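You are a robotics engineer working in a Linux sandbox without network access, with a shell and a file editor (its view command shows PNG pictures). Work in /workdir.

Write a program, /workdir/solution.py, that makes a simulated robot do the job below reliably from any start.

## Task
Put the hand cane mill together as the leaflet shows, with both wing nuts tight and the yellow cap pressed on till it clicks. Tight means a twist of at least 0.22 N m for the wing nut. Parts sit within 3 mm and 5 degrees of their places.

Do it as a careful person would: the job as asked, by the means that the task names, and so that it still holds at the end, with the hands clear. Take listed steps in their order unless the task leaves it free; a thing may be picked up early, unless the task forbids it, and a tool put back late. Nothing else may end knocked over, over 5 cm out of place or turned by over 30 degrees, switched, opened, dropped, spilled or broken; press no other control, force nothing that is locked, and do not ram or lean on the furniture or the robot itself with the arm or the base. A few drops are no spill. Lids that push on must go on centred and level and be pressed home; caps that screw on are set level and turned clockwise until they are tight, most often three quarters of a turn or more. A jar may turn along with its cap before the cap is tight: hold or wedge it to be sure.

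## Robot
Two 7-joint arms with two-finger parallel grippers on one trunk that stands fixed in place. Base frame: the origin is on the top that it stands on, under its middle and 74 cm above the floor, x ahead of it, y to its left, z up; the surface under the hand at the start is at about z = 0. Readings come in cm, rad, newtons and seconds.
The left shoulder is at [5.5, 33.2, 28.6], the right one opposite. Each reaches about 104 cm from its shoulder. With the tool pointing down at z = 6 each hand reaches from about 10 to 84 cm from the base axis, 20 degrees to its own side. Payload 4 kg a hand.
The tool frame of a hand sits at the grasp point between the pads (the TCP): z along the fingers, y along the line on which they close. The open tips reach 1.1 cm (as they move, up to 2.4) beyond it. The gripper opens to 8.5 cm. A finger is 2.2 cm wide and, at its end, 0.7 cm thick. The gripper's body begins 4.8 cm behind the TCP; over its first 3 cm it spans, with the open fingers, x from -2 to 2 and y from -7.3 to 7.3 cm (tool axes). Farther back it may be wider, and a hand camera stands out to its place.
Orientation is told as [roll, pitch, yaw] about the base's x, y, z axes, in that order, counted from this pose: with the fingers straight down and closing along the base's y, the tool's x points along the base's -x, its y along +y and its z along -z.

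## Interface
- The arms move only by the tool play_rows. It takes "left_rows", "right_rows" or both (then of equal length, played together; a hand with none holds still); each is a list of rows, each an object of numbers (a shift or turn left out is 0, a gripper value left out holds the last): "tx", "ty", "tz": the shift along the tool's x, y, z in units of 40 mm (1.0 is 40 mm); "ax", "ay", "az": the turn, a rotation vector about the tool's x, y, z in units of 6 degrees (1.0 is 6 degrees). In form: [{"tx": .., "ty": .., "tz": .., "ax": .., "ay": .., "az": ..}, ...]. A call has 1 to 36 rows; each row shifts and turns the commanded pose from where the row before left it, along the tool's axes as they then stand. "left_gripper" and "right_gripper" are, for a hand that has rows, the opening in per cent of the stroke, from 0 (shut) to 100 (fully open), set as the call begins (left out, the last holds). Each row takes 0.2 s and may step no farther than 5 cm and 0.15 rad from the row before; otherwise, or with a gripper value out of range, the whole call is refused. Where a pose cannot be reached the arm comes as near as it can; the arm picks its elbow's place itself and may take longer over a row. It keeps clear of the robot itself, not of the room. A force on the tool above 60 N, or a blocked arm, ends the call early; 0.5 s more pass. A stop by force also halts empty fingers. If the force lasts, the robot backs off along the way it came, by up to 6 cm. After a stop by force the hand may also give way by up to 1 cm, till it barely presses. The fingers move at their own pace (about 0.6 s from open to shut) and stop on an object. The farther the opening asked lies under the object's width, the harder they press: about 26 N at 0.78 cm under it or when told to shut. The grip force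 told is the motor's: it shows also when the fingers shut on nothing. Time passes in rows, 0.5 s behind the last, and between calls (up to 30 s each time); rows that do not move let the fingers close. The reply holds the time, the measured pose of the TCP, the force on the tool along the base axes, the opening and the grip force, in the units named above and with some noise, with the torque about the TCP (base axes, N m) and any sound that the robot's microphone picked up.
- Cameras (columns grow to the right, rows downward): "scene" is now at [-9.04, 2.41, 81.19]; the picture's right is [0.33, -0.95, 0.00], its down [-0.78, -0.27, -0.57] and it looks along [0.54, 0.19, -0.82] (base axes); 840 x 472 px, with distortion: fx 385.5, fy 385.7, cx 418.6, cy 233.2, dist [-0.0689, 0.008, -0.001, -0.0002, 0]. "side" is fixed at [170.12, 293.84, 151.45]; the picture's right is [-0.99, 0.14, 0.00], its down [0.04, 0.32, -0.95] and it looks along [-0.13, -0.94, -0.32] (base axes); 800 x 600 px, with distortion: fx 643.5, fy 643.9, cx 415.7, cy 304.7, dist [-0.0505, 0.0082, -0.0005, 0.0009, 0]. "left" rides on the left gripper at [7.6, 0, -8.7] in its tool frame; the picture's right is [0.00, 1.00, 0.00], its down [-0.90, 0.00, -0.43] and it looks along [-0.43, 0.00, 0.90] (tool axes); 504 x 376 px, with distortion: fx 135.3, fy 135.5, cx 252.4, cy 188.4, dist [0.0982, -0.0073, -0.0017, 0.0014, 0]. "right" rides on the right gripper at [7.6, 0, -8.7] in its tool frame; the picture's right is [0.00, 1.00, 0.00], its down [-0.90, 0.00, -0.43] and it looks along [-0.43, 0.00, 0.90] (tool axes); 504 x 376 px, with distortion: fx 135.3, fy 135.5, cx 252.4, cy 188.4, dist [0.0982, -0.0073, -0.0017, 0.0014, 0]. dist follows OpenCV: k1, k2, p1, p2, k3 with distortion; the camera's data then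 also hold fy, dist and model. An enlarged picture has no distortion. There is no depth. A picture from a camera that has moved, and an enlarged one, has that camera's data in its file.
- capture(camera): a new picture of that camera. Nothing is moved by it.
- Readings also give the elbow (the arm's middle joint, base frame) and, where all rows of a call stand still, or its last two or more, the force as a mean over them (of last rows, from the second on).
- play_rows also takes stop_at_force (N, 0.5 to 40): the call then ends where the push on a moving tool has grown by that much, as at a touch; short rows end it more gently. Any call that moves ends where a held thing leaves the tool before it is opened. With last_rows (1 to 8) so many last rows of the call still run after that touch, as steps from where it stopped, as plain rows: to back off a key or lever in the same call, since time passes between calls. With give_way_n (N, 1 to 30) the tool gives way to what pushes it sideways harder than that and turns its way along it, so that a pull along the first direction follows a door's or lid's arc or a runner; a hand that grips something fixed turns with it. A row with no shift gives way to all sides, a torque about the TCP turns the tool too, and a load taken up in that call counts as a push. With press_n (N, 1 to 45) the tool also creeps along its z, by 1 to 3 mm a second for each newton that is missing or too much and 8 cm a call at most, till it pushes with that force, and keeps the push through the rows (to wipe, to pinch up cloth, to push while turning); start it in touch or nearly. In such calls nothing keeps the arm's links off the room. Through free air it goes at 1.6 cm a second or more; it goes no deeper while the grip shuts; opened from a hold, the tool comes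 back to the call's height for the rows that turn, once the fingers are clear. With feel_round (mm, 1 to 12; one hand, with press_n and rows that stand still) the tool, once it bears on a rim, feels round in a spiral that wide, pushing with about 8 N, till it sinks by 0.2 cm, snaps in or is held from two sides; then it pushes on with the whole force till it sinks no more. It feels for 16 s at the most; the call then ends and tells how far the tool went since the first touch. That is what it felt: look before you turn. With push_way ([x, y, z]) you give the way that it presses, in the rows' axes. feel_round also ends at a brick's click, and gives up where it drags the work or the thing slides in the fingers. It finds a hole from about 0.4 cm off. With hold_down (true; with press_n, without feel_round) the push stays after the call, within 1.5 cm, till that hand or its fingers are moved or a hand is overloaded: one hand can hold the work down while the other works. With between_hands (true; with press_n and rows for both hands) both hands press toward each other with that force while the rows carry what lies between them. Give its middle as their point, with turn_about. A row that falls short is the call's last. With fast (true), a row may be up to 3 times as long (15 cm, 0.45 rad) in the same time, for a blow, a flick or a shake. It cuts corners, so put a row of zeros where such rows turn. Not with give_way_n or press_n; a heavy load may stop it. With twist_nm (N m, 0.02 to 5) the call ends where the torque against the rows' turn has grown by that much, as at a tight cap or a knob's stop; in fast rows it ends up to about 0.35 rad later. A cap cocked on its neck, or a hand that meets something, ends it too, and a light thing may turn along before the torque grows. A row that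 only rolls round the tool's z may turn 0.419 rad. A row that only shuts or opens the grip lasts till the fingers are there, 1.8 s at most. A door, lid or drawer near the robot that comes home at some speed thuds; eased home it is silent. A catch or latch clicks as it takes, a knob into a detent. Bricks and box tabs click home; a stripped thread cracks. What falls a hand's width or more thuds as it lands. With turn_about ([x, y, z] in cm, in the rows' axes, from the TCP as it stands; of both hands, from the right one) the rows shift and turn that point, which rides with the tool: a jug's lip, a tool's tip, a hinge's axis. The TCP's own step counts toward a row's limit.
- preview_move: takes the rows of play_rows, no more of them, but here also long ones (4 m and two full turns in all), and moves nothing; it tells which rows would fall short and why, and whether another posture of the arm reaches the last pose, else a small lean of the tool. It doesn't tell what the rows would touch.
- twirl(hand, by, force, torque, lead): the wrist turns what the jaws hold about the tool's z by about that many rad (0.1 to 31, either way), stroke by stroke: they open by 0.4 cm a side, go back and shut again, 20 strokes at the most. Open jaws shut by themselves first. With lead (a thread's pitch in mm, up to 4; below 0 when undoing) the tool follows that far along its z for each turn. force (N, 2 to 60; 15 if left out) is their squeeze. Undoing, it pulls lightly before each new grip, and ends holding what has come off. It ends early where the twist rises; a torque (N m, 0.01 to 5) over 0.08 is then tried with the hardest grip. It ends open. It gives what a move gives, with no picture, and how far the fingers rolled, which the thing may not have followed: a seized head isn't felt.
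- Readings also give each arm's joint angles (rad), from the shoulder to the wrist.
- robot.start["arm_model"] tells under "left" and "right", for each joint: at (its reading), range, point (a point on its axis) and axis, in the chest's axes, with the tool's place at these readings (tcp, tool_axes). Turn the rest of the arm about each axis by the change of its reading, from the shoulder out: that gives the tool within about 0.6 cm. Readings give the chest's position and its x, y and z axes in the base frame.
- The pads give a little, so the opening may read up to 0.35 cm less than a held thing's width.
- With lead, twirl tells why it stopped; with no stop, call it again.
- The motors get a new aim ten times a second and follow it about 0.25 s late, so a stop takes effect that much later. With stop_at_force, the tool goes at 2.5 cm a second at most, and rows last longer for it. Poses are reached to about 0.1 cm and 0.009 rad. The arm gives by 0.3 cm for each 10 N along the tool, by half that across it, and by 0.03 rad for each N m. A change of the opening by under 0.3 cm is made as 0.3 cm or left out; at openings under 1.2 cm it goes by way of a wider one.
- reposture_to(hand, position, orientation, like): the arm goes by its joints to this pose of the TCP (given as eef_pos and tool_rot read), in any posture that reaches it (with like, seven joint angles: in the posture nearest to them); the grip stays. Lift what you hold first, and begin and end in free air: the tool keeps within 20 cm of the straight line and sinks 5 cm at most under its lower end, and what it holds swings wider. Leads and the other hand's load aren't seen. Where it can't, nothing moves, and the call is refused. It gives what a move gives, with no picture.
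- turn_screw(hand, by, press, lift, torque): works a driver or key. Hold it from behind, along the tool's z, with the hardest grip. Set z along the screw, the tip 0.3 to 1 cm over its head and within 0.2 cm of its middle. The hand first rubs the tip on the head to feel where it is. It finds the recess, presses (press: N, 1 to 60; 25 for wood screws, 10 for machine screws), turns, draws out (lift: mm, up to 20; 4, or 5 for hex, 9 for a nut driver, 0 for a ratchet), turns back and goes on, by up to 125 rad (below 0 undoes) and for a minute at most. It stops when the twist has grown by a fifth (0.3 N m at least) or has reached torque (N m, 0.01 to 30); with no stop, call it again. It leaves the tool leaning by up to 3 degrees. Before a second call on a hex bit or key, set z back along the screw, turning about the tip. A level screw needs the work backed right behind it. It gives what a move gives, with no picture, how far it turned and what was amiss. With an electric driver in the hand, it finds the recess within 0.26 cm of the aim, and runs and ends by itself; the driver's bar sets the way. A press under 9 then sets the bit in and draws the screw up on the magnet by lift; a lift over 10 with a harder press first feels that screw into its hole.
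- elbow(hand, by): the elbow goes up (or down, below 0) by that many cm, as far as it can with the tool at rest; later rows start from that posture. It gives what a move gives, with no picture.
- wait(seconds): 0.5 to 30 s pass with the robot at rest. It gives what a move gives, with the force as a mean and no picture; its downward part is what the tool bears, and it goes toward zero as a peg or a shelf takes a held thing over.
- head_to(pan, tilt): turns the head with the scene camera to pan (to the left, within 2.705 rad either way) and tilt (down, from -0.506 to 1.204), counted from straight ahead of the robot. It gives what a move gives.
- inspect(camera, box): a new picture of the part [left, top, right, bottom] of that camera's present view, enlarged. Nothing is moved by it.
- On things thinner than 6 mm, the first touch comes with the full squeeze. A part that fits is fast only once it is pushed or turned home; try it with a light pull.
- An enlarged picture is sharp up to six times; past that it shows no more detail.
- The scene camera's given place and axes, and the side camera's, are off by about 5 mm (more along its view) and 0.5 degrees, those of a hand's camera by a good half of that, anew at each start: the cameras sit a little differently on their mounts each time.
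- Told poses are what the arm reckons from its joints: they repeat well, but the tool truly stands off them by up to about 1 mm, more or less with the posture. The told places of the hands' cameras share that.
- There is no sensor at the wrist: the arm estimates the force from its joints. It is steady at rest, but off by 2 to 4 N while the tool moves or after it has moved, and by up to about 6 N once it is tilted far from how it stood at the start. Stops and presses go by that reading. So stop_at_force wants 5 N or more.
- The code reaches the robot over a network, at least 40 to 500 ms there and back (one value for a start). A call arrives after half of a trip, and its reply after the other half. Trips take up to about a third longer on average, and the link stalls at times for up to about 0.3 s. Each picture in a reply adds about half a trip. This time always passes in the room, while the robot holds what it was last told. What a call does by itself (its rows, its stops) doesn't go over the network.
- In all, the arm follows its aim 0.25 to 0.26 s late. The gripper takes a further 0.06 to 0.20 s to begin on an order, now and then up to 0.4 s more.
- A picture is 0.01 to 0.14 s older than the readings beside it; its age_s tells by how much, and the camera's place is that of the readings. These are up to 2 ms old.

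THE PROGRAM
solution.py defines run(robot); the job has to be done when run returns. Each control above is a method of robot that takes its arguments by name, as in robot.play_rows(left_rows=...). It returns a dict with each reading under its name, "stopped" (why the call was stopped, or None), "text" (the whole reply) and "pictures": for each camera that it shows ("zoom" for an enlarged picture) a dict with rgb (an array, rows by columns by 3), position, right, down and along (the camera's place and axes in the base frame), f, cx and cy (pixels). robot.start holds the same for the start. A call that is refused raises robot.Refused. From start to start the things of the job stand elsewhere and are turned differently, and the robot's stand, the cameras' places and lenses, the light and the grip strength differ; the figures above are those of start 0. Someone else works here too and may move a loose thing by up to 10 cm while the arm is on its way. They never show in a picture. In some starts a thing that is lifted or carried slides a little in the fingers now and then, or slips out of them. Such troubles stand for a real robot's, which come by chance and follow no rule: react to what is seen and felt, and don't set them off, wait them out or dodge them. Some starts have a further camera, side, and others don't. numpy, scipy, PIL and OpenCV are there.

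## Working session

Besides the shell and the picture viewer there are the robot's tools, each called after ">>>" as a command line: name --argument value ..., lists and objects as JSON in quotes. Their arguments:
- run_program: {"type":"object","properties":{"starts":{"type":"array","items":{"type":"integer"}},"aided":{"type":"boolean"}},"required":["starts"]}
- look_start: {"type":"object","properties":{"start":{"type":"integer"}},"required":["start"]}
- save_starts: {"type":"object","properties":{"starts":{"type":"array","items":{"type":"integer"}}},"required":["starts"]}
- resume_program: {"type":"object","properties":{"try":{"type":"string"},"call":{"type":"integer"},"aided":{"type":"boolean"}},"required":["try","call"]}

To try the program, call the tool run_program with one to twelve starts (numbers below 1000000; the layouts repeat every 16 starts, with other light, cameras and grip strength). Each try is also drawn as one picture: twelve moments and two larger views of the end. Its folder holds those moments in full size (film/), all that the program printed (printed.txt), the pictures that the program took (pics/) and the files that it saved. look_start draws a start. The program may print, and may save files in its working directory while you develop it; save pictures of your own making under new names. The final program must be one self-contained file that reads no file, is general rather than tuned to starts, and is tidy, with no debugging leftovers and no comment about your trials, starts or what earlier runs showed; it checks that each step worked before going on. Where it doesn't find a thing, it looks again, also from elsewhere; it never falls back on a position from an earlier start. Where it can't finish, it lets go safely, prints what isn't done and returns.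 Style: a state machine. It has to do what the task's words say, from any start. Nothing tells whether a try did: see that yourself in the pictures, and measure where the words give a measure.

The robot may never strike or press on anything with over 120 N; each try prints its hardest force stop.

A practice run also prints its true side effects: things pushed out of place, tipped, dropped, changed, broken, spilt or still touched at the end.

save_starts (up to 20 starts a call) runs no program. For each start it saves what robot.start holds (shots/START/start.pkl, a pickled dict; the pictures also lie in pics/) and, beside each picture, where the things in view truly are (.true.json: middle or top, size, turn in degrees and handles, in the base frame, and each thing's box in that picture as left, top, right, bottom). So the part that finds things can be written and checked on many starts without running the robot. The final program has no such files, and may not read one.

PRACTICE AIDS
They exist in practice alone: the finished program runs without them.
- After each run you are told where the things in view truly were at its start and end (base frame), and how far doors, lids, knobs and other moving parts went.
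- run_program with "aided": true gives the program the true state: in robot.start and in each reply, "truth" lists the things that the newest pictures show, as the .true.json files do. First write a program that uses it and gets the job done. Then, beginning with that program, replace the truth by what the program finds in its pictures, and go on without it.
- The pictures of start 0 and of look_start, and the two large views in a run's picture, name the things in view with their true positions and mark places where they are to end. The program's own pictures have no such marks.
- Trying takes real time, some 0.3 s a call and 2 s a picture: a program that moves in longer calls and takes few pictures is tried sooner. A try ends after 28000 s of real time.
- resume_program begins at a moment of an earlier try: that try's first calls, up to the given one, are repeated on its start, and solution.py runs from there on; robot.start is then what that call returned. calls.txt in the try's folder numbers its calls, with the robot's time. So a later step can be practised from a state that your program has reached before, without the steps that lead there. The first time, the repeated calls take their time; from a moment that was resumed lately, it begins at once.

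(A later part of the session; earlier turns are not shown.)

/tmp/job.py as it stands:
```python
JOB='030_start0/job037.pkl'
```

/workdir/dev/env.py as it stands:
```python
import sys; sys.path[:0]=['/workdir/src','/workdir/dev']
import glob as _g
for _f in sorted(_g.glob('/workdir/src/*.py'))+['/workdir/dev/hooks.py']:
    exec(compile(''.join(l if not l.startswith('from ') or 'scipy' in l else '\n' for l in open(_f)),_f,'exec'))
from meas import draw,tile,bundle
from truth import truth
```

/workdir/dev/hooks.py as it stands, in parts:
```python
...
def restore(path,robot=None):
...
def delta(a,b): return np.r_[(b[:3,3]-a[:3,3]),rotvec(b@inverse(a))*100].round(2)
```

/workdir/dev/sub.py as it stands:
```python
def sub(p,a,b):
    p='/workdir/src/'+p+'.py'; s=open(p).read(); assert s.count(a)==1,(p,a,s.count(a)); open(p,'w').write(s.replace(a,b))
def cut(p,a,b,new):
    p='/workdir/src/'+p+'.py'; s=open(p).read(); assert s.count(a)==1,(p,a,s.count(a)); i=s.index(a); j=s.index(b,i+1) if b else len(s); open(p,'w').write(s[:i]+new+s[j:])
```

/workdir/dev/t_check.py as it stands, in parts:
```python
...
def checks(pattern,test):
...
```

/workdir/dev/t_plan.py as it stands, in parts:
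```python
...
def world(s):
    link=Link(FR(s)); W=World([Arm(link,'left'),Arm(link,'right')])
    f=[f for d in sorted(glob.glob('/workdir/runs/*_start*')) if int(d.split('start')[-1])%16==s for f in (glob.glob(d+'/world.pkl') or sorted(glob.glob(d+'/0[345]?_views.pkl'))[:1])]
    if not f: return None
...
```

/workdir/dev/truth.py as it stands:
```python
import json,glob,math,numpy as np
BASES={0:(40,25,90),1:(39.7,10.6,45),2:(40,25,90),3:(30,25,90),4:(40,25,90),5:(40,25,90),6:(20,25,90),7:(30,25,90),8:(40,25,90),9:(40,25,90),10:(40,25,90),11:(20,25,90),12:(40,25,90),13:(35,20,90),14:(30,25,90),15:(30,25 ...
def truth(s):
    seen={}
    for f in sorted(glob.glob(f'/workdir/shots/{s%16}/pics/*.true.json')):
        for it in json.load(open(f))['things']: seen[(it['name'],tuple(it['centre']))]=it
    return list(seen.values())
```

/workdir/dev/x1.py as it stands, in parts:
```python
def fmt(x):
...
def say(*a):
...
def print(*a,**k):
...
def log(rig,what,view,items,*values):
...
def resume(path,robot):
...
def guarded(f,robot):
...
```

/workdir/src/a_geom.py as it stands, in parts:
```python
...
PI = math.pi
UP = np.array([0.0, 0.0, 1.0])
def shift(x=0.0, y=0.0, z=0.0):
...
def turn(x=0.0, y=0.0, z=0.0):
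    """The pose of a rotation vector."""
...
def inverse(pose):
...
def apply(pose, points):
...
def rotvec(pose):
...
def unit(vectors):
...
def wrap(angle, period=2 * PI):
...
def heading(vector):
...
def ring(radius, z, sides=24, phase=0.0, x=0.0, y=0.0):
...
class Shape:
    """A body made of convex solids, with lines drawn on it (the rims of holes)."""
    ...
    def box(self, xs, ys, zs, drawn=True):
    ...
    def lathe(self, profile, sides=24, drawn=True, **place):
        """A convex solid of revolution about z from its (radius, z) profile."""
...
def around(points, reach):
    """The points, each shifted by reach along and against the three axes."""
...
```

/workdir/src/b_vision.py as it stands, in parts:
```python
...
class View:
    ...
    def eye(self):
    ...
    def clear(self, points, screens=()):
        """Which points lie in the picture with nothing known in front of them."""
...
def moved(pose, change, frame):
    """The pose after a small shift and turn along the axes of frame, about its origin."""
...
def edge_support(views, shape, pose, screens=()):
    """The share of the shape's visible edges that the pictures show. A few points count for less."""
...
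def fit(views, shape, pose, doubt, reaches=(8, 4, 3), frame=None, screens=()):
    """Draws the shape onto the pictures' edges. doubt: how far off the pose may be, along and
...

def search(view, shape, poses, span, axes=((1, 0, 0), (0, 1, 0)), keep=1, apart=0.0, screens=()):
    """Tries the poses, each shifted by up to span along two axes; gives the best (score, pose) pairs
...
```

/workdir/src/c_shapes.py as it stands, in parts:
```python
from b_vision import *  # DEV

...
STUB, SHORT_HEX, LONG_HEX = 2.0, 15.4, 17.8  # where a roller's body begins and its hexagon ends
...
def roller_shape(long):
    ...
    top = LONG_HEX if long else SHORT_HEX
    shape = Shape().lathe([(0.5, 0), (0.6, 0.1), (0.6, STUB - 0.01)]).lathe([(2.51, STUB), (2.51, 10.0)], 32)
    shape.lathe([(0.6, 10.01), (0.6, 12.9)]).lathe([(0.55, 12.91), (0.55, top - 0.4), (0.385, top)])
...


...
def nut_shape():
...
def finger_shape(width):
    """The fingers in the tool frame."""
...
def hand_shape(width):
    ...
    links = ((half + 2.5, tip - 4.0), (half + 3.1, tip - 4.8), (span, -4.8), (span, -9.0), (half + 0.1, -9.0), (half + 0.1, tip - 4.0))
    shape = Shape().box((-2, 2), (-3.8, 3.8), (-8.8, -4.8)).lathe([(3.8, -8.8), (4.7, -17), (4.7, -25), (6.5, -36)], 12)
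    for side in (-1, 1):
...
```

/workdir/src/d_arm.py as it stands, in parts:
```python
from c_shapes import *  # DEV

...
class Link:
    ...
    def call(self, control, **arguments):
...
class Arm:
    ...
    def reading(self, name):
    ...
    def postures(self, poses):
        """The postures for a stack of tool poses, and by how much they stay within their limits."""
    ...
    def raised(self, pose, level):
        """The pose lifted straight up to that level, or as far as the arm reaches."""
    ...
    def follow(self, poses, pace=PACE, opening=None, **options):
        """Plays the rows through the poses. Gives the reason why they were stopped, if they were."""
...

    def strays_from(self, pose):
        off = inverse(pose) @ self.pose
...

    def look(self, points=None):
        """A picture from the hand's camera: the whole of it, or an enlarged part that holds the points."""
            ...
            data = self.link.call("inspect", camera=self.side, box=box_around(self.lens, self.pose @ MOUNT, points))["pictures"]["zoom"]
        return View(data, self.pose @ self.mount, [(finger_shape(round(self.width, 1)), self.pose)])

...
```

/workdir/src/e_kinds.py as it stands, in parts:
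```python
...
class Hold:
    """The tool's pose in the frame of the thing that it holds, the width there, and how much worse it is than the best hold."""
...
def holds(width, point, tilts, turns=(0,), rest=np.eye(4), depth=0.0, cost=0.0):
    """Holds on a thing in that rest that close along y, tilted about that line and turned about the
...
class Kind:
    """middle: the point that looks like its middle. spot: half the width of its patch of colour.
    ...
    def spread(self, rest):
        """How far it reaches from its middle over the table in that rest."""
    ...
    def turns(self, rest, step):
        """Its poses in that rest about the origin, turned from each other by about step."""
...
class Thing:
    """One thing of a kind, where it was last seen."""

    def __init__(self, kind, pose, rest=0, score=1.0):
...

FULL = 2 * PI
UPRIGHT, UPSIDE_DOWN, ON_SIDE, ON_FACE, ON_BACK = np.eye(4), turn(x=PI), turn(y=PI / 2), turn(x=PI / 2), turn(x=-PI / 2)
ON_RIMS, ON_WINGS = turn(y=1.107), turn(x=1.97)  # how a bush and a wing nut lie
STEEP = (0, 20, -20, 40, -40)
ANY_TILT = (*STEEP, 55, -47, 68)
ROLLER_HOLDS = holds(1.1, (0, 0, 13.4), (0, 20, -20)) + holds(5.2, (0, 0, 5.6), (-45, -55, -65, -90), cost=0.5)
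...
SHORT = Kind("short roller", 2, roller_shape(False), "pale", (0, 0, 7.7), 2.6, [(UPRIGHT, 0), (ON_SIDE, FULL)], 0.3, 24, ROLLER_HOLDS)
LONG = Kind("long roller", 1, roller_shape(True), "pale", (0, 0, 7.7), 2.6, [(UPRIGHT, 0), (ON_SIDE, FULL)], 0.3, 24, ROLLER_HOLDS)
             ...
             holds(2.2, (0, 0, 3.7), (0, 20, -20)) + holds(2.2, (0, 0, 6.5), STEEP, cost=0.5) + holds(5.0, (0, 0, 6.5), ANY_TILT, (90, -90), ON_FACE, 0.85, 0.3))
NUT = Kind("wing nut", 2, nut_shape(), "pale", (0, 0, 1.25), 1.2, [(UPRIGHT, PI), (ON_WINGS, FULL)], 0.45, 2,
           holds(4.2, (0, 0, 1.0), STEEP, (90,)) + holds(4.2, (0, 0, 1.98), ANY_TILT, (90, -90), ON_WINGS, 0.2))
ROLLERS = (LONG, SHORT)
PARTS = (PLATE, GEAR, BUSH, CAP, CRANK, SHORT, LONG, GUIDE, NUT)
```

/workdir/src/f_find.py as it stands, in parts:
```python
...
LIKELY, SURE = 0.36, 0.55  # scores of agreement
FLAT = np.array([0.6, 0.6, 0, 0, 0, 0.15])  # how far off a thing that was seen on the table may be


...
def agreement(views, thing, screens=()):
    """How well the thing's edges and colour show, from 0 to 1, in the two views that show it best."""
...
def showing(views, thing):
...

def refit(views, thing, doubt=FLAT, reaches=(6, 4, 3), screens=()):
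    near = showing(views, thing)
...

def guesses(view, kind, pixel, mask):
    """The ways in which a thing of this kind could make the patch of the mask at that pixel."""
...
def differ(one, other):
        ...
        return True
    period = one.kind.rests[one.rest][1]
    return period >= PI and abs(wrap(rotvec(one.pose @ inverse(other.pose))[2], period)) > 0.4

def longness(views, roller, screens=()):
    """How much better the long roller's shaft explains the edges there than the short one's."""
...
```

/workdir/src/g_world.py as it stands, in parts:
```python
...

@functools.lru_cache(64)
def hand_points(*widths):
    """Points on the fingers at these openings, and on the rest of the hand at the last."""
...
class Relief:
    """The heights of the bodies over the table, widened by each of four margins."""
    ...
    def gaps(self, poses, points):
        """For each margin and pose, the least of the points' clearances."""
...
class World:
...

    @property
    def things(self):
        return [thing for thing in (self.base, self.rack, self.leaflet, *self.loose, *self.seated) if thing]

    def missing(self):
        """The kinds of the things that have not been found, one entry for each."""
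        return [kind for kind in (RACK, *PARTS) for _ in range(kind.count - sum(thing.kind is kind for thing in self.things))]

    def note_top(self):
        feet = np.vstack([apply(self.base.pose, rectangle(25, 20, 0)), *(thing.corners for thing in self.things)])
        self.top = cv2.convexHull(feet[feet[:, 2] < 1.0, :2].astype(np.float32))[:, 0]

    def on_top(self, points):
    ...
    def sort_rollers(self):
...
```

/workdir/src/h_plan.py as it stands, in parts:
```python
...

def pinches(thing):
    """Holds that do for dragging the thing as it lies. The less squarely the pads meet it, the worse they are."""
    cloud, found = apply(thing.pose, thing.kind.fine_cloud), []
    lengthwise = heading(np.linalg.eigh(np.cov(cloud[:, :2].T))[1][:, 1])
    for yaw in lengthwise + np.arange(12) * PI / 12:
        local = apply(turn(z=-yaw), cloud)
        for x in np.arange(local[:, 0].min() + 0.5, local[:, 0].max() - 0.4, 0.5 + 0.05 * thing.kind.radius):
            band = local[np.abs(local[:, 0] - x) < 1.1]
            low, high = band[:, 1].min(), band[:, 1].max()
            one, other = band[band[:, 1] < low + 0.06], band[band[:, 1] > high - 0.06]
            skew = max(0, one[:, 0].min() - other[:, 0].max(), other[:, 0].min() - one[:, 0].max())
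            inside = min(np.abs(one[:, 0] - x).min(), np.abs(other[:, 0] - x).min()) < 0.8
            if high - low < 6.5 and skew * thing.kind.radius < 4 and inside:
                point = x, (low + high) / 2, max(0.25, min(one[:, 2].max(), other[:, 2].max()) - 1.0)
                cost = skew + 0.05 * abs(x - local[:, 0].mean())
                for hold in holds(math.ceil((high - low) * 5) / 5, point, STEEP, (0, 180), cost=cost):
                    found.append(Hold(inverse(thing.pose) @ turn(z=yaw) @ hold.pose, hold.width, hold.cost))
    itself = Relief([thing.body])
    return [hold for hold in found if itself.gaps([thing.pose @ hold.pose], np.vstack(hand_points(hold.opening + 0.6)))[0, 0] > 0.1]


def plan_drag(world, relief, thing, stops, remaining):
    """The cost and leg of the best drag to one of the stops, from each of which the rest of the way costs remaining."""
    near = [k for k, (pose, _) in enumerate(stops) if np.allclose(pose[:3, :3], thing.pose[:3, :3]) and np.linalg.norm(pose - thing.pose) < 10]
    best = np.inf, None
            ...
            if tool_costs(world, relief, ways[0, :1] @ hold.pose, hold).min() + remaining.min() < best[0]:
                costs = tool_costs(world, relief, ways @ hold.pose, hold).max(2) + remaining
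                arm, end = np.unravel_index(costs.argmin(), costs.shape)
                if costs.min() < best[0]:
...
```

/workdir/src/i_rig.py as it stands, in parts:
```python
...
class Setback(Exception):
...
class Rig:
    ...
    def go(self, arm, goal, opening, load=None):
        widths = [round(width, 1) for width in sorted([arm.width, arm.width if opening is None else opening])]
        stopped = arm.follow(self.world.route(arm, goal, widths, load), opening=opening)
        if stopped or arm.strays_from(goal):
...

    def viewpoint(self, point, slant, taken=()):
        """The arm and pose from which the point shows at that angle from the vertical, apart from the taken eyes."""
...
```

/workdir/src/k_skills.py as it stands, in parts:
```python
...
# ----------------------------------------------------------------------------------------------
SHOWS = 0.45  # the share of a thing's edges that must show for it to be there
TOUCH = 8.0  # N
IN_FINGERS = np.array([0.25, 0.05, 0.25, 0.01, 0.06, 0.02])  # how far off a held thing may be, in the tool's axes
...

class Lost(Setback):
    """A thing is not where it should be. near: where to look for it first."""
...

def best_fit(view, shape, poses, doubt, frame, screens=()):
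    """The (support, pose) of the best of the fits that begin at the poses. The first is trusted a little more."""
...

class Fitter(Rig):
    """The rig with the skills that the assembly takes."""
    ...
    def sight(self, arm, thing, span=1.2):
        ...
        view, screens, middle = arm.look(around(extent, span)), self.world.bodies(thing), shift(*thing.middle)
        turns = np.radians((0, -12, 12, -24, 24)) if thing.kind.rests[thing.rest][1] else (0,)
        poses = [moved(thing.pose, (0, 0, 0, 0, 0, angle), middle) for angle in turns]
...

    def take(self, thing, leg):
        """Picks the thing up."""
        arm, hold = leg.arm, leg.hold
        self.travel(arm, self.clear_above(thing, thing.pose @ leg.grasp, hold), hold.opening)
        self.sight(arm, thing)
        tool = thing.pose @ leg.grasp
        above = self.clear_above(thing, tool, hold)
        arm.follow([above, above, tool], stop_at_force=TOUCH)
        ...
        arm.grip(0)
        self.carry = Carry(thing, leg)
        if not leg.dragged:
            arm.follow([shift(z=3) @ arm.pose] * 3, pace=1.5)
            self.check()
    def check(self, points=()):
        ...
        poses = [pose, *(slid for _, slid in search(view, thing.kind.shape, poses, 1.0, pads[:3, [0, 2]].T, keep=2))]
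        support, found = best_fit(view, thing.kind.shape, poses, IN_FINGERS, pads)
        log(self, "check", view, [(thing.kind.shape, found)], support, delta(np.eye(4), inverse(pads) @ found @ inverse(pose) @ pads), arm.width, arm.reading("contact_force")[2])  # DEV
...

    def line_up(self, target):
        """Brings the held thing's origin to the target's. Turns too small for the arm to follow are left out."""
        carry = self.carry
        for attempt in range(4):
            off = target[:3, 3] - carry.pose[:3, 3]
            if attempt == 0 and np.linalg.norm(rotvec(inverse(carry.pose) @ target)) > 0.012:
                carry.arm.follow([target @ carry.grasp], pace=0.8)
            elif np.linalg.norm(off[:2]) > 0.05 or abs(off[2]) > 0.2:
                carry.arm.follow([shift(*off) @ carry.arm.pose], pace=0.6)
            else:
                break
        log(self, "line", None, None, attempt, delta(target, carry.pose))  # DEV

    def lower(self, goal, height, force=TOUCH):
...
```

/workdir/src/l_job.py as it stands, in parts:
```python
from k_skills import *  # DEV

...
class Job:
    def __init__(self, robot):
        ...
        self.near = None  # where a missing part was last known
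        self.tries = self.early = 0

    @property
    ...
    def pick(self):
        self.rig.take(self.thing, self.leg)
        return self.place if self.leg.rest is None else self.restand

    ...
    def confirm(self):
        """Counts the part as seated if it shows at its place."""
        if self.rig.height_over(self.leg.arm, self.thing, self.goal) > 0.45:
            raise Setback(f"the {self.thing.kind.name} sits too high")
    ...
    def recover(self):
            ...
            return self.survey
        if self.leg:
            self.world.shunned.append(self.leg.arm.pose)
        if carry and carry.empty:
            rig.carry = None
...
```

View /tmp/m.png

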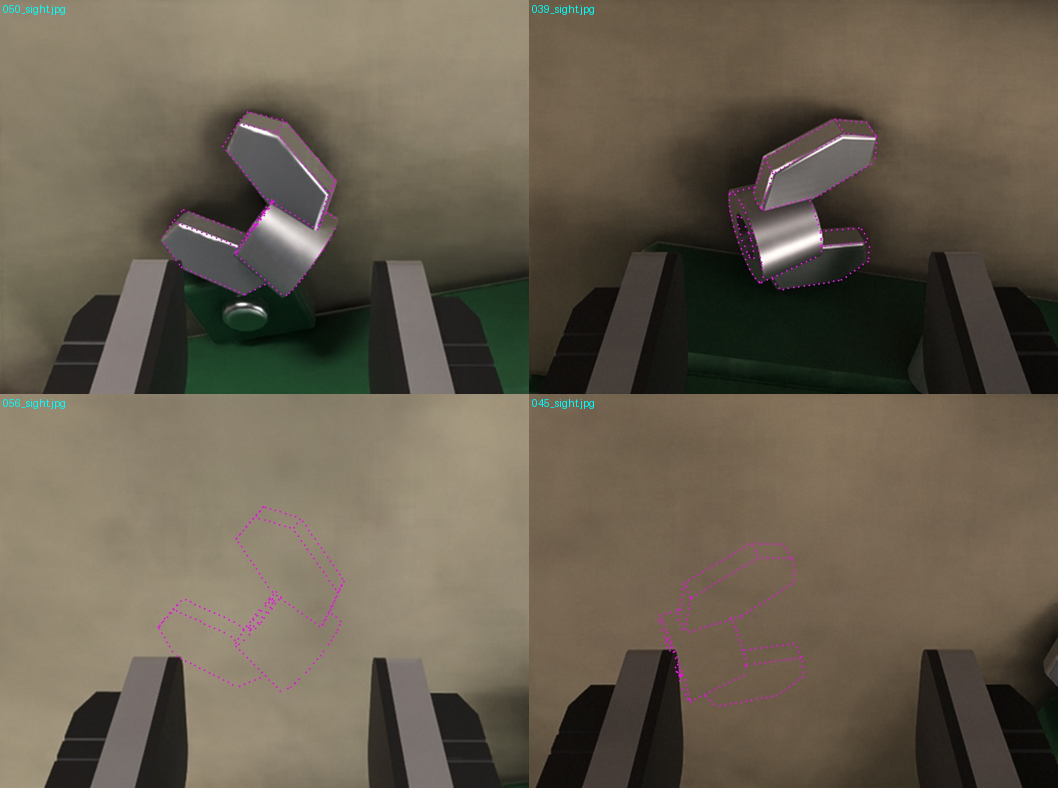

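```bash
cd /workdir && python3 - <<'E'
import glob,re,collections
D=collections.defaultdict(list)
for f in glob.glob('runs/03[34]*/log.txt'):
    for l in open(f):
        w=l.split()
        if len(w)>1 and w[1]=='CHOOSE':
            m=re.search(r"\('([^']*)'.*, (\d+), (\d), (\w+)\)",l); k=(m.group(1),m.group(3)) if m else None
        if len(w)>2 and w[1] in('sight','check','sits') and k: D[(w[1],k[0])].append(round(float(w[2])*100))
for k in sorted(D): 
    v=sorted(D[k]); print(k,len(v),v[:8],'med',v[len(v)//2])
E
```

```text
('check', 'bush') 67 [65, 72, 77, 80, 82, 82, 83, 84] med 89
('check', 'cane guide') 14 [85, 91, 92, 93, 93, 93, 94, 96] med 96
('check', 'long roller') 11 [45, 47, 61, 74, 75, 75, 78, 79] med 75
('check', 'plate') 15 [67, 69, 70, 71, 76, 77, 77, 78] med 78
('check', 'short roller') 54 [43, 51, 53, 54, 54, 54, 55, 57] med 66
('check', 'wing nut') 19 [27, 32, 35, 58, 58, 60, 62, 62] med 63
('sight', 'bush') 47 [1, 7, 11, 24, 24, 25, 25, 25] med 85
('sight', 'cane guide') 5 [80, 85, 85, 88, 94] med 85
('sight', 'long roller') 6 [49, 57, 70, 72, 72, 77] med 72
('sight', 'plate') 7 [82, 83, 84, 93, 95, 96, 97] med 93
('sight', 'short roller') 27 [58, 61, 61, 61, 62, 62, 63, 64] med 70
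('sight', 'wing nut') 58 [2, 7, 25, 26, 26, 27, 27, 27] med 37
('sits', 'bush') 28 [82, 83, 87, 89, 90, 90, 90, 90] med 93
('sits', 'cane guide') 5 [97, 97, 97, 98, 98] med 97
('sits', 'long roller') 5 [64, 76, 76, 78, 82] med 76
('sits', 'plate') 4 [72, 73, 73, 89] med 73
('sits', 'short roller') 10 [70, 70, 72, 73, 74, 74, 74, 75] med 74
('sits', 'wing nut') 2 [72, 73] med 73
```

```bash
cd /workdir && cat > /tmp/ed.py <<'E'
exec(open('/workdir/dev/sub.py').read())
sub('c_shapes','lathe([(2.51, STUB), (2.51, 10.0)], 32)','lathe([(2.59, STUB), (2.59, 10.0)], 32)')
sub('c_shapes','''@functools.lru_cache(64)
def hand_shape''','''def palm_shape():
    return Shape().box((-2, 2), (-3.8, 3.8), (-8.8, -4.8))


@functools.lru_cache(64)
def hand_shape''')
sub('c_shapes','shape = Shape().box((-2, 2), (-3.8, 3.8), (-8.8, -4.8)).lathe(','shape = palm_shape().lathe(')
sub('d_arm','[(finger_shape(round(self.width, 1)), self.pose)])','[(finger_shape(round(self.width, 1)), self.pose), (palm_shape(), self.pose)])')
sub('d_arm','''    def strays_from(self, pose):''','''    @property
    def twisted(self):
        """Whether the upper arm has rolled far out of the posture that the ways are planned for."""
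        return abs(self.reading("joint angles")[2]) > 0.8

    def untwist(self):
        azimuth, lean, elbow, forearm_roll, wrist, hand_roll = self.postures(self.pose)[0].tolist()
        like = [-self.sign * azimuth, lean, 0.0, elbow, self.sign * forearm_roll, wrist, self.sign * hand_roll]
        self.link.call("reposture_to", hand=self.side, position=self.reading("eef_pos").tolist(),
                       orientation=self.reading("tool_rot").tolist(), like=like)

    def strays_from(self, pose):''')
cut('i_rig','''        stopped = arm.follow(self.world.route(arm, goal, widths, load), opening=opening)''','''    def viewpoint''','''        for _ in range(2):
            if arm.twisted:
                log(self, "twisted", None, None, arm.side, arm.reading("joint angles"), arm.pose[:3, 3])  # DEV
                arm.follow([arm.raised(arm.pose, LOOKING_HEIGHT)] * 2)
                arm.untwist()
                log(self, "untwisted", None, None, arm.reading("joint angles"), arm.pose[:3, 3])  # DEV
            if stopped := arm.follow(self.world.route(arm, goal, widths, load), opening=opening):
                raise Setback(f"the {arm.side} arm was {stopped}")
            if not arm.strays_from(goal):
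                return
            print("strayed", (inverse(goal) @ arm.pose)[:3, 3], rotvec(inverse(goal) @ arm.pose), arm.reading("joint angles"), arm.postures(goal)[0])  # DEV
        raise Setback(f"the {arm.side} arm did not get there")

''')
sub('e_kinds','''ON_RIMS, ON_WINGS = turn(y=1.107), turn(x=1.97)  # how a bush and a wing nut lie
''','''ON_RIMS, ON_WINGS = turn(y=1.107), turn(x=1.97)  # how a bush and a wing nut lie
ON_ONE_WING = [turn(x=1.661) @ turn(z=roll) for roll in (-0.229, 0.229)]
''')
cut('e_kinds','NUT = Kind("wing nut"','ROLLERS = (LONG','''NUT = Kind("wing nut", 2, nut_shape(), "pale", (0, 0, 1.25), 1.2, [(UPRIGHT, PI), *((rest, FULL) for rest in (ON_WINGS, *ON_ONE_WING))], 0.45, 2,
           holds(4.2, (0, 0, 1.0), STEEP, (90,)) + holds(4.2, (0, 0, 1.98), ANY_TILT, (90, -90), ON_WINGS, 0.2)
           + [hold for rest in ON_ONE_WING for hold in holds(4.2, (0, 0, 1.88), ANY_TILT, (90, -90), rest, 0.62, 0.4)])
''')
E
python3 /tmp/ed.py; python3 - <<'E'
exec(open('/workdir/dev/env.py').read())
for r in (1,2,3):
    P=NUT.rests[r][0]; print(r,apply(P,[(0,0,1.88),(0,0,1.98),(2.1,0,1.88),(-2.1,0,1.88)])[:,2], sorted(apply(P,NUT.corners)[:,2].round(2))[:6])
    for h in NUT.holds:
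        T=P@h.pose
        if abs(T[2,1])<0.05 and T[2,2]<-0.3: print(round(math.degrees(math.acos(min(1,-T[2,2])))),apply(T,np.vstack(finger_shape(4.2).corners))[:,2].min().round(2),end='; ')
    print()
E
cat > /tmp/t.py <<'E'
exec(open('/workdir/dev/t_check.py').read())
for name,view,shape,prior,pads,found in checks('034*',lambda k,w:'roller' in k and w>4):
    if hash(name)%2: continue
    kind=LONG if max(np.vstack(shape.corners)[:,2])>17 else SHORT
    view.screens.append((palm_shape(),view.screens[0][1]))
    out=[]
    for doubt in (IN_FINGERS,IN_FINGERS*(1,1,1,1,.3,1)):
        p=fit([view],kind.shape,prior,doubt,(12,8,5,3),pads)
        out+=[round(edge_support([view],kind.shape,p),2),fmt(delta(np.eye(4),inverse(pads)@p@inverse(prior)@pads)[[0,1,2,4]]),fmt((p-prior)[:3,3])]
    print(name[9:],*out)
E
PYTHONHASHSEED=1 python3 /tmp/t.py | head -24
```

```text
1 [0.436 0.397 0.436 0.436] [np.float64(0.0), np.float64(0.01), np.float64(0.01), np.float64(0.01), np.float64(0.01), np.float64(0.02)]
0 0.2; 0 0.2; 20 0.21; 20 0.21; 20 0.21; 20 0.21; 40 0.21; 40 0.21; 40 0.21; 40 0.21; 55 0.2; 55 0.2; 47 0.21; 47 0.21; 68 0.2; 68 0.2; 
2 [0.707 0.698 0.232 1.181] [np.float64(0.0), np.float64(0.01), np.float64(0.02), np.float64(0.03), np.float64(0.04), np.float64(0.04)]
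0 0.09; 0 0.09; 20 0.09; 20 0.09; 20 0.09; 20 0.09; 40 0.09; 40 0.09; 40 0.09; 40 0.09; 55 0.09; 55 0.09; 47 0.1; 47 0.1; 68 0.09; 68 0.09; 
3 [0.707 0.698 1.181 0.232] [np.float64(0.0), np.float64(0.01), np.float64(0.02), np.float64(0.03), np.float64(0.04), np.float64(0.04)]
0 0.09; 0 0.09; 20 0.09; 20 0.09; 20 0.09; 20 0.09; 40 0.09; 40 0.09; 40 0.09; 40 0.09; 55 0.09; 55 0.09; 47 0.1; 47 0.1; 68 0.09; 68 0.09; Traceback (most recent call last):
  File "/tmp/t.py", line 9, in <module>
    out+=[round(edge_support([view],kind.shape,p),2),fmt(delta(np.eye(4),inverse(pads)@p@inverse(prior)@pads)[[0,1,2,4]]),fmt((p-prior)[:3,3])]
                                                     ^^^
NameError: name 'fmt' is not defined. Did you mean: 'fit'?
```

```bash
cd /workdir && sed -i "s#+\['/workdir/dev/hooks.py'\]#+['/workdir/dev/hooks.py']#" dev/env.py && sed -i '1a fmt=lambda x:"["+" ".join(f"{v:.2f}".replace("0.",".") for v in x)+"]"' /tmp/t.py && PYTHONHASHSEED=1 python3 /tmp/t.py | head -24
```

```text
0/168 0.77 [-.02 .03 .09 5.38] [.20 .20 -.00] 0.76 [-.02 .03 .09 4.69] [.16 .17 -.00]
0/197 0.73 [-.05 .03 .10 5.21] [.18 .16 .02] 0.74 [-.06 .03 .10 4.30] [.12 .12 .03]
0/202 0.77 [-.07 .03 .10 4.39] [.12 .13 .04] 0.77 [-.08 .03 .11 3.76] [.08 .10 .04]
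0/230 0.81 [-.08 .02 .10 5.45] [.17 .17 .04] 0.82 [-.09 .03 .11 4.48] [.11 .12 .05]
0/252 0.78 [-.05 .03 .04 -4.05] [-.18 -.29 .01] 0.78 [-.06 .02 .06 -2.88] [-.14 -.24 .01]
11/111 0.77 [-.07 -.02 .04 -1.54] [.02 -.01 -.18] 0.77 [-.07 -.02 .05 -1.24] [.01 -.01 -.17]
11/119 0.55 [.44 -.03 .45 -4.72] [-.33 .24 -.58] 0.54 [.42 -.03 .60 -.01] [-.17 .13 -.70]
11/146 0.83 [-.12 -.03 .22 2.57] [-.07 .14 .03] 0.84 [-.12 -.03 .15 1.54] [-.08 .14 .05]
11/150 0.81 [-.12 -.05 .13 1.56] [-.06 .13 .06] 0.82 [-.12 -.04 .14 1.38] [-.07 .13 .06]
11/178 0.84 [-.12 -.06 .13 1.85] [-.03 .11 .06] 0.83 [-.12 -.06 .12 1.61] [-.04 .11 .06]
11/214 0.87 [-.12 -.06 .09 2.24] [.03 .12 .07] 0.87 [-.12 -.06 .08 1.94] [.02 .12 .08]
11/220 0.83 [-.15 -.04 .33 4.01] [-.05 -.08 -.08] 0.83 [-.15 -.04 .32 3.64] [-.05 -.09 -.10]
11/234 0.84 [-.04 -.01 -.02 .13] [.01 .09 .05] 0.84 [-.04 -.01 -.02 .20] [.01 .09 .04]
11/268 0.85 [-.04 -.03 -.01 .84] [.06 .06 .04] 0.85 [-.04 -.03 -.01 .80] [.05 .06 .04]
11/307 0.85 [-.38 -.02 .62 5.14] [.05 -.06 -.38] 0.85 [-.39 -.03 .62 4.59] [.05 -.05 -.42]
11/319 0.83 [-.03 .02 .03 .50] [.02 -.00 -.00] 0.83 [-.03 .02 .02 .41] [.02 -.00 -.01]
11/321 0.84 [-.01 .00 -.10 -.94] [.02 .01 .05] 0.84 [-.01 .00 -.09 -.79] [.03 .01 .05]
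4/221 0.71 [-.07 .02 .11 -.34] [.03 .07 -.13] 0.71 [-.07 .02 .11 -.34] [.03 .07 -.13]
8/156 0.87 [-.03 -.09 .03 -.27] [.10 .02 -.06] 0.87 [-.03 -.09 .03 -.38] [.10 .02 -.06]
```

```bash
cd /workdir && cat > /tmp/ed.py <<'E'
exec(open('/workdir/dev/sub.py').read())
sub('e_kinds','(90, -90), rest, 0.62, 0.4)','(90, -90), rest, 0.6, 0.4)')
sub('e_kinds','''    """One thing of a kind, where it was last seen."""
''','''    """One thing of a kind, where it was last seen. rest: how it lies, or None if it leans some other way."""
''')
sub('e_kinds','''    @property
    def corners(self):
        return apply(self.pose, self.kind.corners)
''','''    @property
    def corners(self):
        return apply(self.pose, self.kind.corners)

    @property
    def period(self):
        """The turn about the vertical after which it looks the same."""
        return FULL if self.rest is None else self.kind.rests[self.rest][1]

    @property
    def doubt(self):
        """How far off it may be from where it was seen."""
        return ANYHOW if self.rest is None else FLAT * (1, 1, 1, 1, 1, self.period > 0)
''')
sub('e_kinds','''FULL = 2 * PI
''','''FULL = 2 * PI
FLAT = np.array([0.6, 0.6, 0, 0, 0, 0.15])  # how far off a thing may be that lies on the table
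ANYHOW = np.array([0.5, 0.5, 0.2, 0.15, 0.15, 0.15])  # and one that leans
''')
sub('f_find','''FLAT = np.array([0.6, 0.6, 0, 0, 0, 0.15])  # how far off a thing that was seen on the table may be
''','')
cut('f_find','def refit(','def guesses','''def refit(views, thing):
    near = showing(views, thing)
    thing.pose = fit(near, *thing.body, thing.doubt, (6, 4, 3), shift(*thing.middle))
    thing.score = agreement(near, thing)
    return thing


def closest_fit(view, thing, poses, span, screens, keep=5):
    """The thing where its edges fit best, tried where it is and within span of the poses. Its score is their support."""
    shape = thing.kind.shape
    poses = [thing.pose, *(pose for _, pose in search(view, shape, poses, span, keep=keep, screens=screens))]
    support, pose = best_fit(view, shape, poses, thing.doubt, shift(*thing.middle), screens)
    return Thing(thing.kind, pose, thing.rest, support)


def other_ways(view, thing, span, screens):
    """The best reading of the thing if it may lie in any way. One that leans has to fit clearly better."""
    kind, middle, readings = thing.kind, shift(*thing.middle), []
    for rest in range(len(kind.rests)):
        poses = [shift(*thing.middle[:2]) @ pose for pose in kind.turns(rest, min(0.26, 0.75 / kind.spread(rest)))]
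        readings.append(closest_fit(view, Thing(kind, poses[0], rest), poses, span, screens))
    tilts = np.vstack([np.zeros(3), *(ring(angle, 0, 12) for angle in (0.25, 0.5, 0.8))])
    for start in (thing, max(readings, key=lambda reading: reading.score)):
        poses = [moved(start.pose, (0, 0, 0, *tilt), middle) for tilt in tilts]
        poses = [shift(z=-apply(pose, kind.corners)[:, 2].min()) @ pose for pose in poses]
        readings.append(closest_fit(view, Thing(kind, start.pose, None), poses, span, screens, 8))
    return max(readings, key=lambda reading: reading.score - 0.12 * (reading.rest is None))


''')
sub('f_find','''    period = one.kind.rests[one.rest][1]
    return period >= PI and abs(wrap(rotvec(one.pose @ inverse(other.pose))[2], period)) > 0.4''','''    return one.period >= PI and abs(wrap(rotvec(one.pose @ inverse(other.pose))[2], one.period)) > 0.4''')
cut('k_skills','def best_fit(','class Fitter','')
sub('b_vision','def search(view','''def best_fit(view, shape, poses, doubt, frame, screens=(), trust=0.03):
    """The (support, pose) of the best of the fits that begin at the poses. The first is trusted a little more."""
    fits = [fit([view], shape, pose, doubt, (12, 8, 5, 3), frame, screens) for pose in poses]
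    supports = np.array([edge_support([view], shape, pose, screens) for pose in fits])
    best = (supports + trust * (np.arange(len(fits)) == 0)).argmax()
    return supports[best], fits[best]


def search(view''')
sub('k_skills','poses, IN_FINGERS, pads)','poses, IN_FINGERS, pads, trust=0.08)')
cut('k_skills','''        turns = np.radians((0, -12, 12, -24, 24))''','''    def take(''','''        poses = [moved(thing.pose, (0, 0, 0, 0, 0, angle), middle) for angle in np.radians((0, -12, 12, -24, 24) if thing.period else (0,))]
        seen, kind = closest_fit(view, thing, poses, span, screens), thing.kind
        log(self, "sight", view, [seen.body], seen.score, delta(thing.pose, seen.pose))  # DEV
        if seen.score < PLAIN:
            other = other_ways(view, thing, 2 * span, screens)
            log(self, "other", view, [other.body], other.score, other.rest, delta(thing.pose, other.pose))  # DEV
            if other.score > max(seen.score + 0.15, SHOWS + 0.1):
                thing.pose, thing.rest = other.pose, other.rest
                raise Changed(f"the {kind.name} lies another way")
        if seen.score < SHOWS:
            raise Lost(thing, thing.middle, "is not where it was")
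        thing.pose = seen.pose
        if kind in ROLLERS:
            thing.longness = longness([view], thing, screens)
            log(self, "longness", None, None, kind.name, thing.longness)  # DEV
            self.world.sort_rollers()
        if thing.kind is not kind:
            raise Changed(f"that is not the {kind.name}")

''')
sub('k_skills','''SHOWS = 0.45  # the share of a thing's edges that must show for it to be there
''','''SHOWS, PLAIN = 0.45, 0.62  # the share of a thing's edges that must show for it to be there, and to leave no doubt
''')
sub('k_skills','''class Lost(Setback):''','''class Changed(Setback):
    """A closer look has shown that the plan was made on a wrong belief."""


class Lost(Setback):''')
cut('k_skills','''    def line_up(self, target):''','''        log(self, "line"''','''    def line_up(self, target):
        """Brings the held thing to the target. Tilts too small for the arm to follow are left out."""
        carry = self.carry
        for attempt in range(6):
            off, twist = target[:3, 3] - carry.pose[:3, 3], rotvec(target @ inverse(carry.pose))
            yaw = twist[2] * (abs(twist[2]) * carry.thing.kind.spread(0) > 0.04)
            if attempt == 0 and np.linalg.norm(twist) > 0.012:
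                carry.arm.follow([target @ carry.grasp], pace=0.8)
            elif np.linalg.norm(off[:2]) > 0.05 or abs(off[2]) > 0.2 or yaw:
                carry.arm.follow([moved(carry.arm.pose, (*off, 0, 0, yaw), shift(*carry.pose[:3, 3]))], pace=0.6)
            else:
                break
''')
cut('h_plan','def pinches(thing)','def plan_drag','''def pinches(thing):
    """Holds that do for dragging the thing as it lies. The less squarely and fully the pads meet it, the worse they are."""
    cloud, found = apply(thing.pose, thing.kind.fine_cloud), []
    lengthwise = heading(np.linalg.eigh(np.cov(cloud[:, :2].T))[1][:, 1])
    for yaw in lengthwise + np.arange(12) * PI / 12:
        local = apply(turn(z=-yaw), cloud)
        for x in np.arange(local[:, 0].min() + 0.5, local[:, 0].max() - 0.4, 0.3 + 0.06 * thing.kind.radius):
            wide = local[np.abs(local[:, 0] - x) < 1.2]
            band = wide[(np.abs(wide[:, 0] - x) < 0.85) & (wide[:, 2] > 0.33)]
            if len(band) < 10:
                continue
            low, high = wide[:, 1].min(), wide[:, 1].max()
            one, other = band[band[:, 1] < band[:, 1].min() + 0.08], band[band[:, 1] > band[:, 1].max() - 0.08]
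            skew = np.linalg.norm(np.maximum(0, np.maximum(one.min(0) - other.max(0), other.min(0) - one.max(0)))[::2]) / (high - low)
            cost = 4 * skew + 3 * (high - low - np.ptp(band[:, 1])) + 0.05 * abs(x - local[:, 0].mean())
            if high - low < 6.5 and cost < 2.5:
                point = x, (low + high) / 2, max(0.11, min(one[:, 2].max(), other[:, 2].max()) - 1.0)
                for hold in holds(math.ceil((high - low) * 5) / 5, point, STEEP, (0, 180), cost=cost):
                    found.append(Hold(inverse(thing.pose) @ turn(z=yaw) @ hold.pose, hold.width, hold.cost))
    itself = Relief([thing.body])
    return [hold for hold in found if itself.gaps([thing.pose @ hold.pose], np.vstack(hand_points(hold.opening + 0.6)))[0, 0] > 0.1]


''')
sub('h_plan','''                costs = tool_costs(world, relief, ways @ hold.pose, hold).max(2) + remaining
''','''                across = np.abs(unit(ways[:, -1, :3, 3] - ways[:, 0, :3, 3]) @ np.cross(UP, (thing.pose @ hold.pose)[:3, 1]))
                costs = tool_costs(world, relief, ways @ hold.pose, hold).max(2) + remaining + across
''')
sub('l_job','''        if self.rig.height_over(self.leg.arm, self.thing, self.goal) > 0.45:''','''        if self.rig.height_over(self.leg.arm, self.thing, self.goal) > 0.45 and self.seat.kind is not NUT:''')
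sub('l_job','''        if self.leg:
            self.world.shunned.append(self.leg.arm.pose)
''','''        if not isinstance(self.setback, Changed):
            self.world.shunned += self.tools
''')
sub('l_job','''        self.tries = self.early = 0
''','''        self.tools = []  # the tool's poses for the present leg
        self.tries = self.early = 0
''')
sub('l_job','''        self.rig.take(self.thing, self.leg)
''','''        self.tools = []
        self.rig.approach(self.thing, self.leg)
        self.tools = [self.thing.pose @ self.leg.grasp]
        self.rig.take(self.thing, self.leg)
        self.tools = [self.leg.end @ self.leg.grasp]
''')
sub('k_skills','''    def take(self, thing, leg):
        """Picks the thing up."""
        arm, hold = leg.arm, leg.hold
        self.travel(arm, self.clear_above(thing, thing.pose @ leg.grasp, hold), hold.opening)
        self.sight(arm, thing)
        tool = thing.pose @ leg.grasp
''','''    def approach(self, thing, leg):
        self.travel(leg.arm, self.clear_above(thing, thing.pose @ leg.grasp, leg.hold), leg.hold.opening)
        self.sight(leg.arm, thing)

    def take(self, thing, leg):
        """Picks the thing up."""
        arm, hold, tool = leg.arm, leg.hold, thing.pose @ leg.grasp
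''')
sub('k_skills','''        self.carry = Carry(thing, leg)
''','''        self.carry = Carry(thing, leg)
        if leg.dragged: log(self, "pinch", arm.look(around(thing.corners, 1)), [thing.body], arm.width, hold.width, hold.cost)  # DEV
''')
sub('l_job','''            self.world.shunned += self.tools
''','''            self.world.shunned += self.tools
        self.tools = []
''')
E
python3 /tmp/ed.py; cat > /tmp/t.py <<'E'
exec(open('/workdir/dev/env.py').read())
import time,re
for f in sys.argv[1:]:
    view,items=restore('/workdir/runs/'+f); shape,pose=items[0]
    kind=[k for k in PARTS if k.shape is shape][0]
    t0=time.time(); o=other_ways(view,Thing(kind,pose,0),2.4,[])
    print(f,kind.name,round(edge_support([view],shape,pose),2),'->',round(o.score,2),o.rest,o.pose[2,:3],o.corners[:,2].min().round(2),round(time.time()-t0,1),'s')
E
grep -h -E "^[0-9]+ sight 0\.[0-4]" runs/034_start10/log.txt | head -3; python3 /tmp/t.py 034_start4/051_sight.pkl 034_start4/057_sight.pkl 034_start0/439_sight.pkl 034_start0/056_sight.pkl 034_start0/050_sight.pkl $(grep -h -E "^[0-9]+ sight 0\.[0-4]" runs/034_start10/log.txt | tail -2 | awk '{printf "034_start10/%03d_sight.pkl ",$1}'); python3 dev/t_plan.py 0 4
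```

```text
226 sight 0.01 [.07 -.05 -.00 .00 -.00 -.00]
250 sight 0.25 [.12 -.04 .00 -.00 -.00 -.00]
254 sight 0.26 [.09 -.01 .00 .00 -.00 -.00]
034_start4/051_sight.pkl wing nut 0.39 -> 0.8 2 [-0.226  0.97  -0.09 ] 0.0 1.0 s
034_start4/057_sight.pkl wing nut 0.38 -> 0.79 2 [-0.226  0.97  -0.09 ] 0.0 1.0 s
034_start0/439_sight.pkl wing nut 0.27 -> 0.65 3 [ 0.226  0.97  -0.09 ] 0.0 1.0 s
034_start0/056_sight.pkl wing nut 0.02 -> 0.47 None [-0.598  0.202 -0.775] 0.07 0.8 s
034_start0/050_sight.pkl wing nut 0.74 -> 0.75 1 [-0.     0.921 -0.389] 0.0 1.0 s
034_start10/294_sight.pkl bush 0.24 -> 0.92 None [ 0.314 -0.298  0.902] -0.02 1.0 s
034_start10/298_sight.pkl bush 0.27 -> 0.92 None [ 0.28  -0.329  0.902] -0.02 1.1 s
0 3s *plat l8.8D(20>20r0); *wing l13.2D(20>20r1); shor l6.2(25>65r0); plat l3.2(20>20); wing l7.0(47>66r0); wing l10.9(0>0r1); wing l6.9(47>66r0); gear l3.9(40>40); cap r4.7(20>20r0)
4 2s *wing l19.0D(20>20r1); shor l7.6(0>0r1); shor l2.6(70>20); plat l2.9(20>20); wing l7.9(47>66r0); wing l11.1(20>20r1); wing l6.9(47>66r0)
```

```bash
cd /workdir && python3 - <<'E'
exec(open('/workdir/dev/sub.py').read())
sub('k_skills','if other.score > max(seen.score + 0.15, SHOWS + 0.1):','if other.score > max(seen.score + 0.15, SHOWS + 0.1) and view.clear(other.middle[None])[0]:')
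E
grep "CHOOSE 7" runs/034_start0/log.txt | cut -c1-100; cat > dev/e6.py <<'E'
def helix(rig,goal,gate,r=0.22):
    c=rig.carry; tool=c.arm.pose; h=c.over(goal)
    zs=np.linspace(gate+0.05,gate-0.75,21)
    poses=[shift(*(min(1,k/4,(20-k)/2)*r*np.array([math.cos(k*PI/4),math.sin(k*PI/4)])),z-h)@tool for k,z in enumerate(zs)]
    return c.arm.follow(poses,pace=0.4,stop_at_force=12)
def feel(rig,mm=3,n=8):
    arm=rig.carry.arm
    r=rig.link.call('play_rows',**{arm.side+'_rows':[{}]*2},press_n=n,feel_round=mm,push_way=[round(float(v),4) for v in -arm.pose[2,:3]])
    say('   ',[l[:230] for l in r['text'].splitlines() if 'feel' in l or 'felt' in l or 'touch' in l][:1])
def run(robot):
    def f(robot):
        job=resume(JOB,robot); job.choose(); job.tools=[]; job.pick(); rig=job.rig; c=rig.carry; seat=job.seat
        rig.bring(shift(z=seat.gates[0]+2.0)@c.leg.end)
        if len(seat.gates)>1:
            goal=rig.aim(seat.gates[0]); rig.line_up(shift(z=seat.gates[0]+.4)@goal); rig.lower(goal,seat.gates[1]+1.2)
        gate=seat.gates[-1]; rng=np.random.default_rng(1); out={}
        for k in range(N):
            e=rng.normal(0,SIG,2); y=rng.normal(0,YAW)
            for m in METHODS:
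                goal=rig.aim(gate); rig.line_up(shift(*e,gate+.4)@goal@turn(z=y))
                if m=='helix': helix(rig,goal,gate)
                rig.lower(goal,-0.4 if m!='feel' else gate-0.5)
                if m=='feel':
                    if c.over(goal)>gate-0.3: feel(rig)
                    rig.lower(goal,-0.4)
                    if c.over(goal)>0.4: feel(rig)
                out.setdefault(m,[]).append(round(float(c.over(goal)),1)); say('RESULT',m,fmt(e),round(y,4),fmt(c.over(goal)))
                c.arm.follow([shift(z=gate+0.9-c.over(goal))@c.arm.pose]*2,pace=0.8)
        print(out)
    guarded(f,robot)
E
echo "JOB='034_start0/job$(grep "CHOOSE 7" runs/034_start0/log.txt | tail -1 | cut -d' ' -f1).pkl'; N=7; SIG=0.09; YAW=0.003; METHODS=('straight','helix','feel')" > /tmp/job.py; cat /tmp/job.py; python3 dev/build.py dev/hooks.py dev/x1.py /tmp/job.py dev/e6.py
```

```text
279 CHOOSE 7 plate 3.24 ('plate', '[54.1 30.2 .70]', 'left', False, 20, 0, None) 654.10
JOB='034_start0/job279.pkl'; N=7; SIG=0.09; YAW=0.003; METHODS=('straight','helix','feel')
1988 lines
```

>>> resume_program --try "034_start0" --call 279

```text
start 0: the program ran to its end; ended at 983 s after 172 calls; force stops 0; side effects: trapiche plate is still touched; picture: runs/037_start0/film.png
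truly, at the start (base frame, cm): flanged bush middle [50.0, 9.6, 1.3], turned 90.0 degrees; flanged bush middle [52.0, 2.1, 1.3], turned -7.0 degrees; flanged bush middle [61.3, -17.1, 1.3], turned 77.0 degrees; flanged bush middle [59.4, 11.9, 1.3], turned 27.0 degrees; flanged bush middle [56.0, -8.6, 1.3], turned 155.0 degrees; flanged bush middle [54.8, -12.9, 1.3], turned -75.0 degrees; short-shaft roller middle [28.8, 17.4, 7.7], turned -63.0 degrees; gear middle [59.6, 39.8, 1.2], turned 71.0 degrees; long-shaft roller middle [20.5, 19.5, 9.4], turned 99.0 degrees; gear middle [29.5, 37.2, 1.2], turned 6.0 degrees; short-shaft roller middle [43.8, -14.6, 2.6], turned -98.0 degrees; gear middle [35.5, 59.5, 1.2], turned 158.0 degrees; bearing plate middle [51.4, 31.7, 0.7], turned 94.0 degrees; crank middle [53.2, 69.4, 3.9], turned 132.0 degrees; cane guide middle [50.1, 60.0, 4.5], turned 171.0 degrees; wing nut middle [41.2, 44.0, 0.7], turned -136.0 degrees
truly, at the end (base frame, cm): flanged bush middle [50.0, 9.6, 1.3], turned 90.0 degrees; flanged bush middle [40.1, 25.0, 4.6], turned 7.0 degrees; flanged bush middle [40.0, 30.6, 4.6], turned -68.0 degrees; flanged bush middle [40.0, 19.5, 4.6], turned -157.0 degrees; flanged bush middle [56.0, -8.6, 1.3], turned 155.0 degrees; flanged bush middle [54.8, -12.9, 1.3], turned -75.0 degrees; short-shaft roller middle [40.0, 19.6, 11.5], turned 41.0 degrees; gear middle [59.6, 39.8, 1.2], turned 71.0 degrees; long-shaft roller middle [40.1, 25.0, 13.2], turned 30.0 degrees; gear middle [29.5, 37.2, 1.2], turned 6.0 degrees; short-shaft roller middle [40.0, 30.6, 11.5], turned 0.0 degrees; gear middle [35.5, 59.5, 1.2], turned 158.0 degrees; bearing plate middle [40.0, 25.0, 18.6], turned 90.0 degrees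; crank middle [53.2, 69.4, 3.9], turned 132.0 degrees; cane guide middle [44.5, 22.3, 7.7], turned 91.0 degrees; wing nut middle [40.3, 43.8, 0.8], turned -138.0 degrees
{'straight': [2.6, 1.2, 1.2, 1.2, 1.1, 1.9, 1.1], 'helix': [1.2, 1.2, 0.6, 1.3, 1.2, 1.3, -0.2], 'feel': [-0.1
```

```bash
cd /workdir && d=$(ls -d runs/* | tail -1); echo $d; grep -E "RESULT|^ |^!|Error|\*" $d/log.txt | cut -c1-260 | head -50; grep " line " $d/log.txt | head -8
```

```text
runs/037_start0
RESULT straight [.03 .07] 0.001 2.61
RESULT helix [.03 .07] 0.001 1.21
312 * 723.3 stopped in row 2 (left hand): it sank and bears again, or is held from two sides; the commanded pose is now the measured one
    ['the left tool went since the first touch: [-0.26, -0.08, -2.05]']
RESULT feel [.03 .07] 0.001 -0.12
RESULT straight [-.12 .08] 0.0013 1.21
RESULT helix [-.12 .08] 0.0013 1.21
337 * 778.4 stopped in row 2 (left hand): it sank and bears again, or is held from two sides; the commanded pose is now the measured one
    ['the left tool went since the first touch: [-0.1, 0.15, -0.29]']
RESULT feel [-.12 .08] 0.0013 -0.48
RESULT straight [-.05 .05] 0.0011 1.23
RESULT helix [-.05 .05] 0.0011 0.60
361 * 821.2 stopped in row 2 (left hand): it sank and bears again, or is held from two sides; the commanded pose is now the measured one
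    ['the left tool went since the first touch: [0.02, -0.17, -1.39]']
RESULT feel [-.05 .05] 0.0011 -0.12
RESULT straight [.03 .00] 0.0016 1.22
RESULT helix [.03 .00] 0.0016 1.26
391 * 870.7 stopped in row 2 (left hand): it sank and bears again, or is held from two sides; the commanded pose is now the measured one
    ['the left tool went since the first touch: [-0.15, -0.01, -1.4]']
RESULT feel [.03 .00] 0.0016 -0.16
RESULT straight [-.07 -.01] -0.0014 1.15
RESULT helix [-.07 -.01] -0.0014 1.19
414 * 911.8 stopped in row 2 (left hand): it sank and bears again, or is held from two sides; the commanded pose is now the measured one
    ['the left tool went since the first touch: [-0.05, -0.03, -1.39]']
RESULT feel [-.07 -.01] -0.0014 -0.18
RESULT straight [.05 .00] -0.0009 1.88
RESULT helix [.05 .00] -0.0009 1.26
431 * 946.1 stopped in row 2 (left hand): it sank and bears again, or is held from two sides; the commanded pose is now the measured one
    ['the left tool went since the first touch: [-0.13, -0.14, -1.39]']
RESULT feel [.05 .00] -0.0009 -0.20
RESULT straight [-.07 -.02] 0.0 1.13
RESULT helix [-.07 -.02] 0.0 -0.18
RESULT feel [-.07 -.02] 0.0 -0.14
! {'straight': [2.6, 1.2, 1.2, 1.2, 1.1, 1.9, 1.1], 'helix': [1.2, 1.2, 0.6, 1.3, 1.2, 1.3, -0.2], 'feel': [-0.1, -0.5, -0.1, -0.2, -0.2, -0.2, -0.1]}
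289 line 1 [.03 .03 -.02 .37 .48 -.09]
293 line 2 [.02 .01 .01 .20 .71 -.22]
302 line 5 [.04 -.03 -.01 -.76 1.1 .63]
309 line 3 [-.01 .01 .00 .21 -.03 .03]
320 line 5 [-.01 -.03 .00 -.59 .04 -.31]
328 line 5 [.03 .01 -.07 -.34 .35 -.11]
334 line 2 [-.03 -.04 -.01 -.15 .53 -.16]
345 line 5 [-.06 .01 .01 -.37 .36 .52]
```

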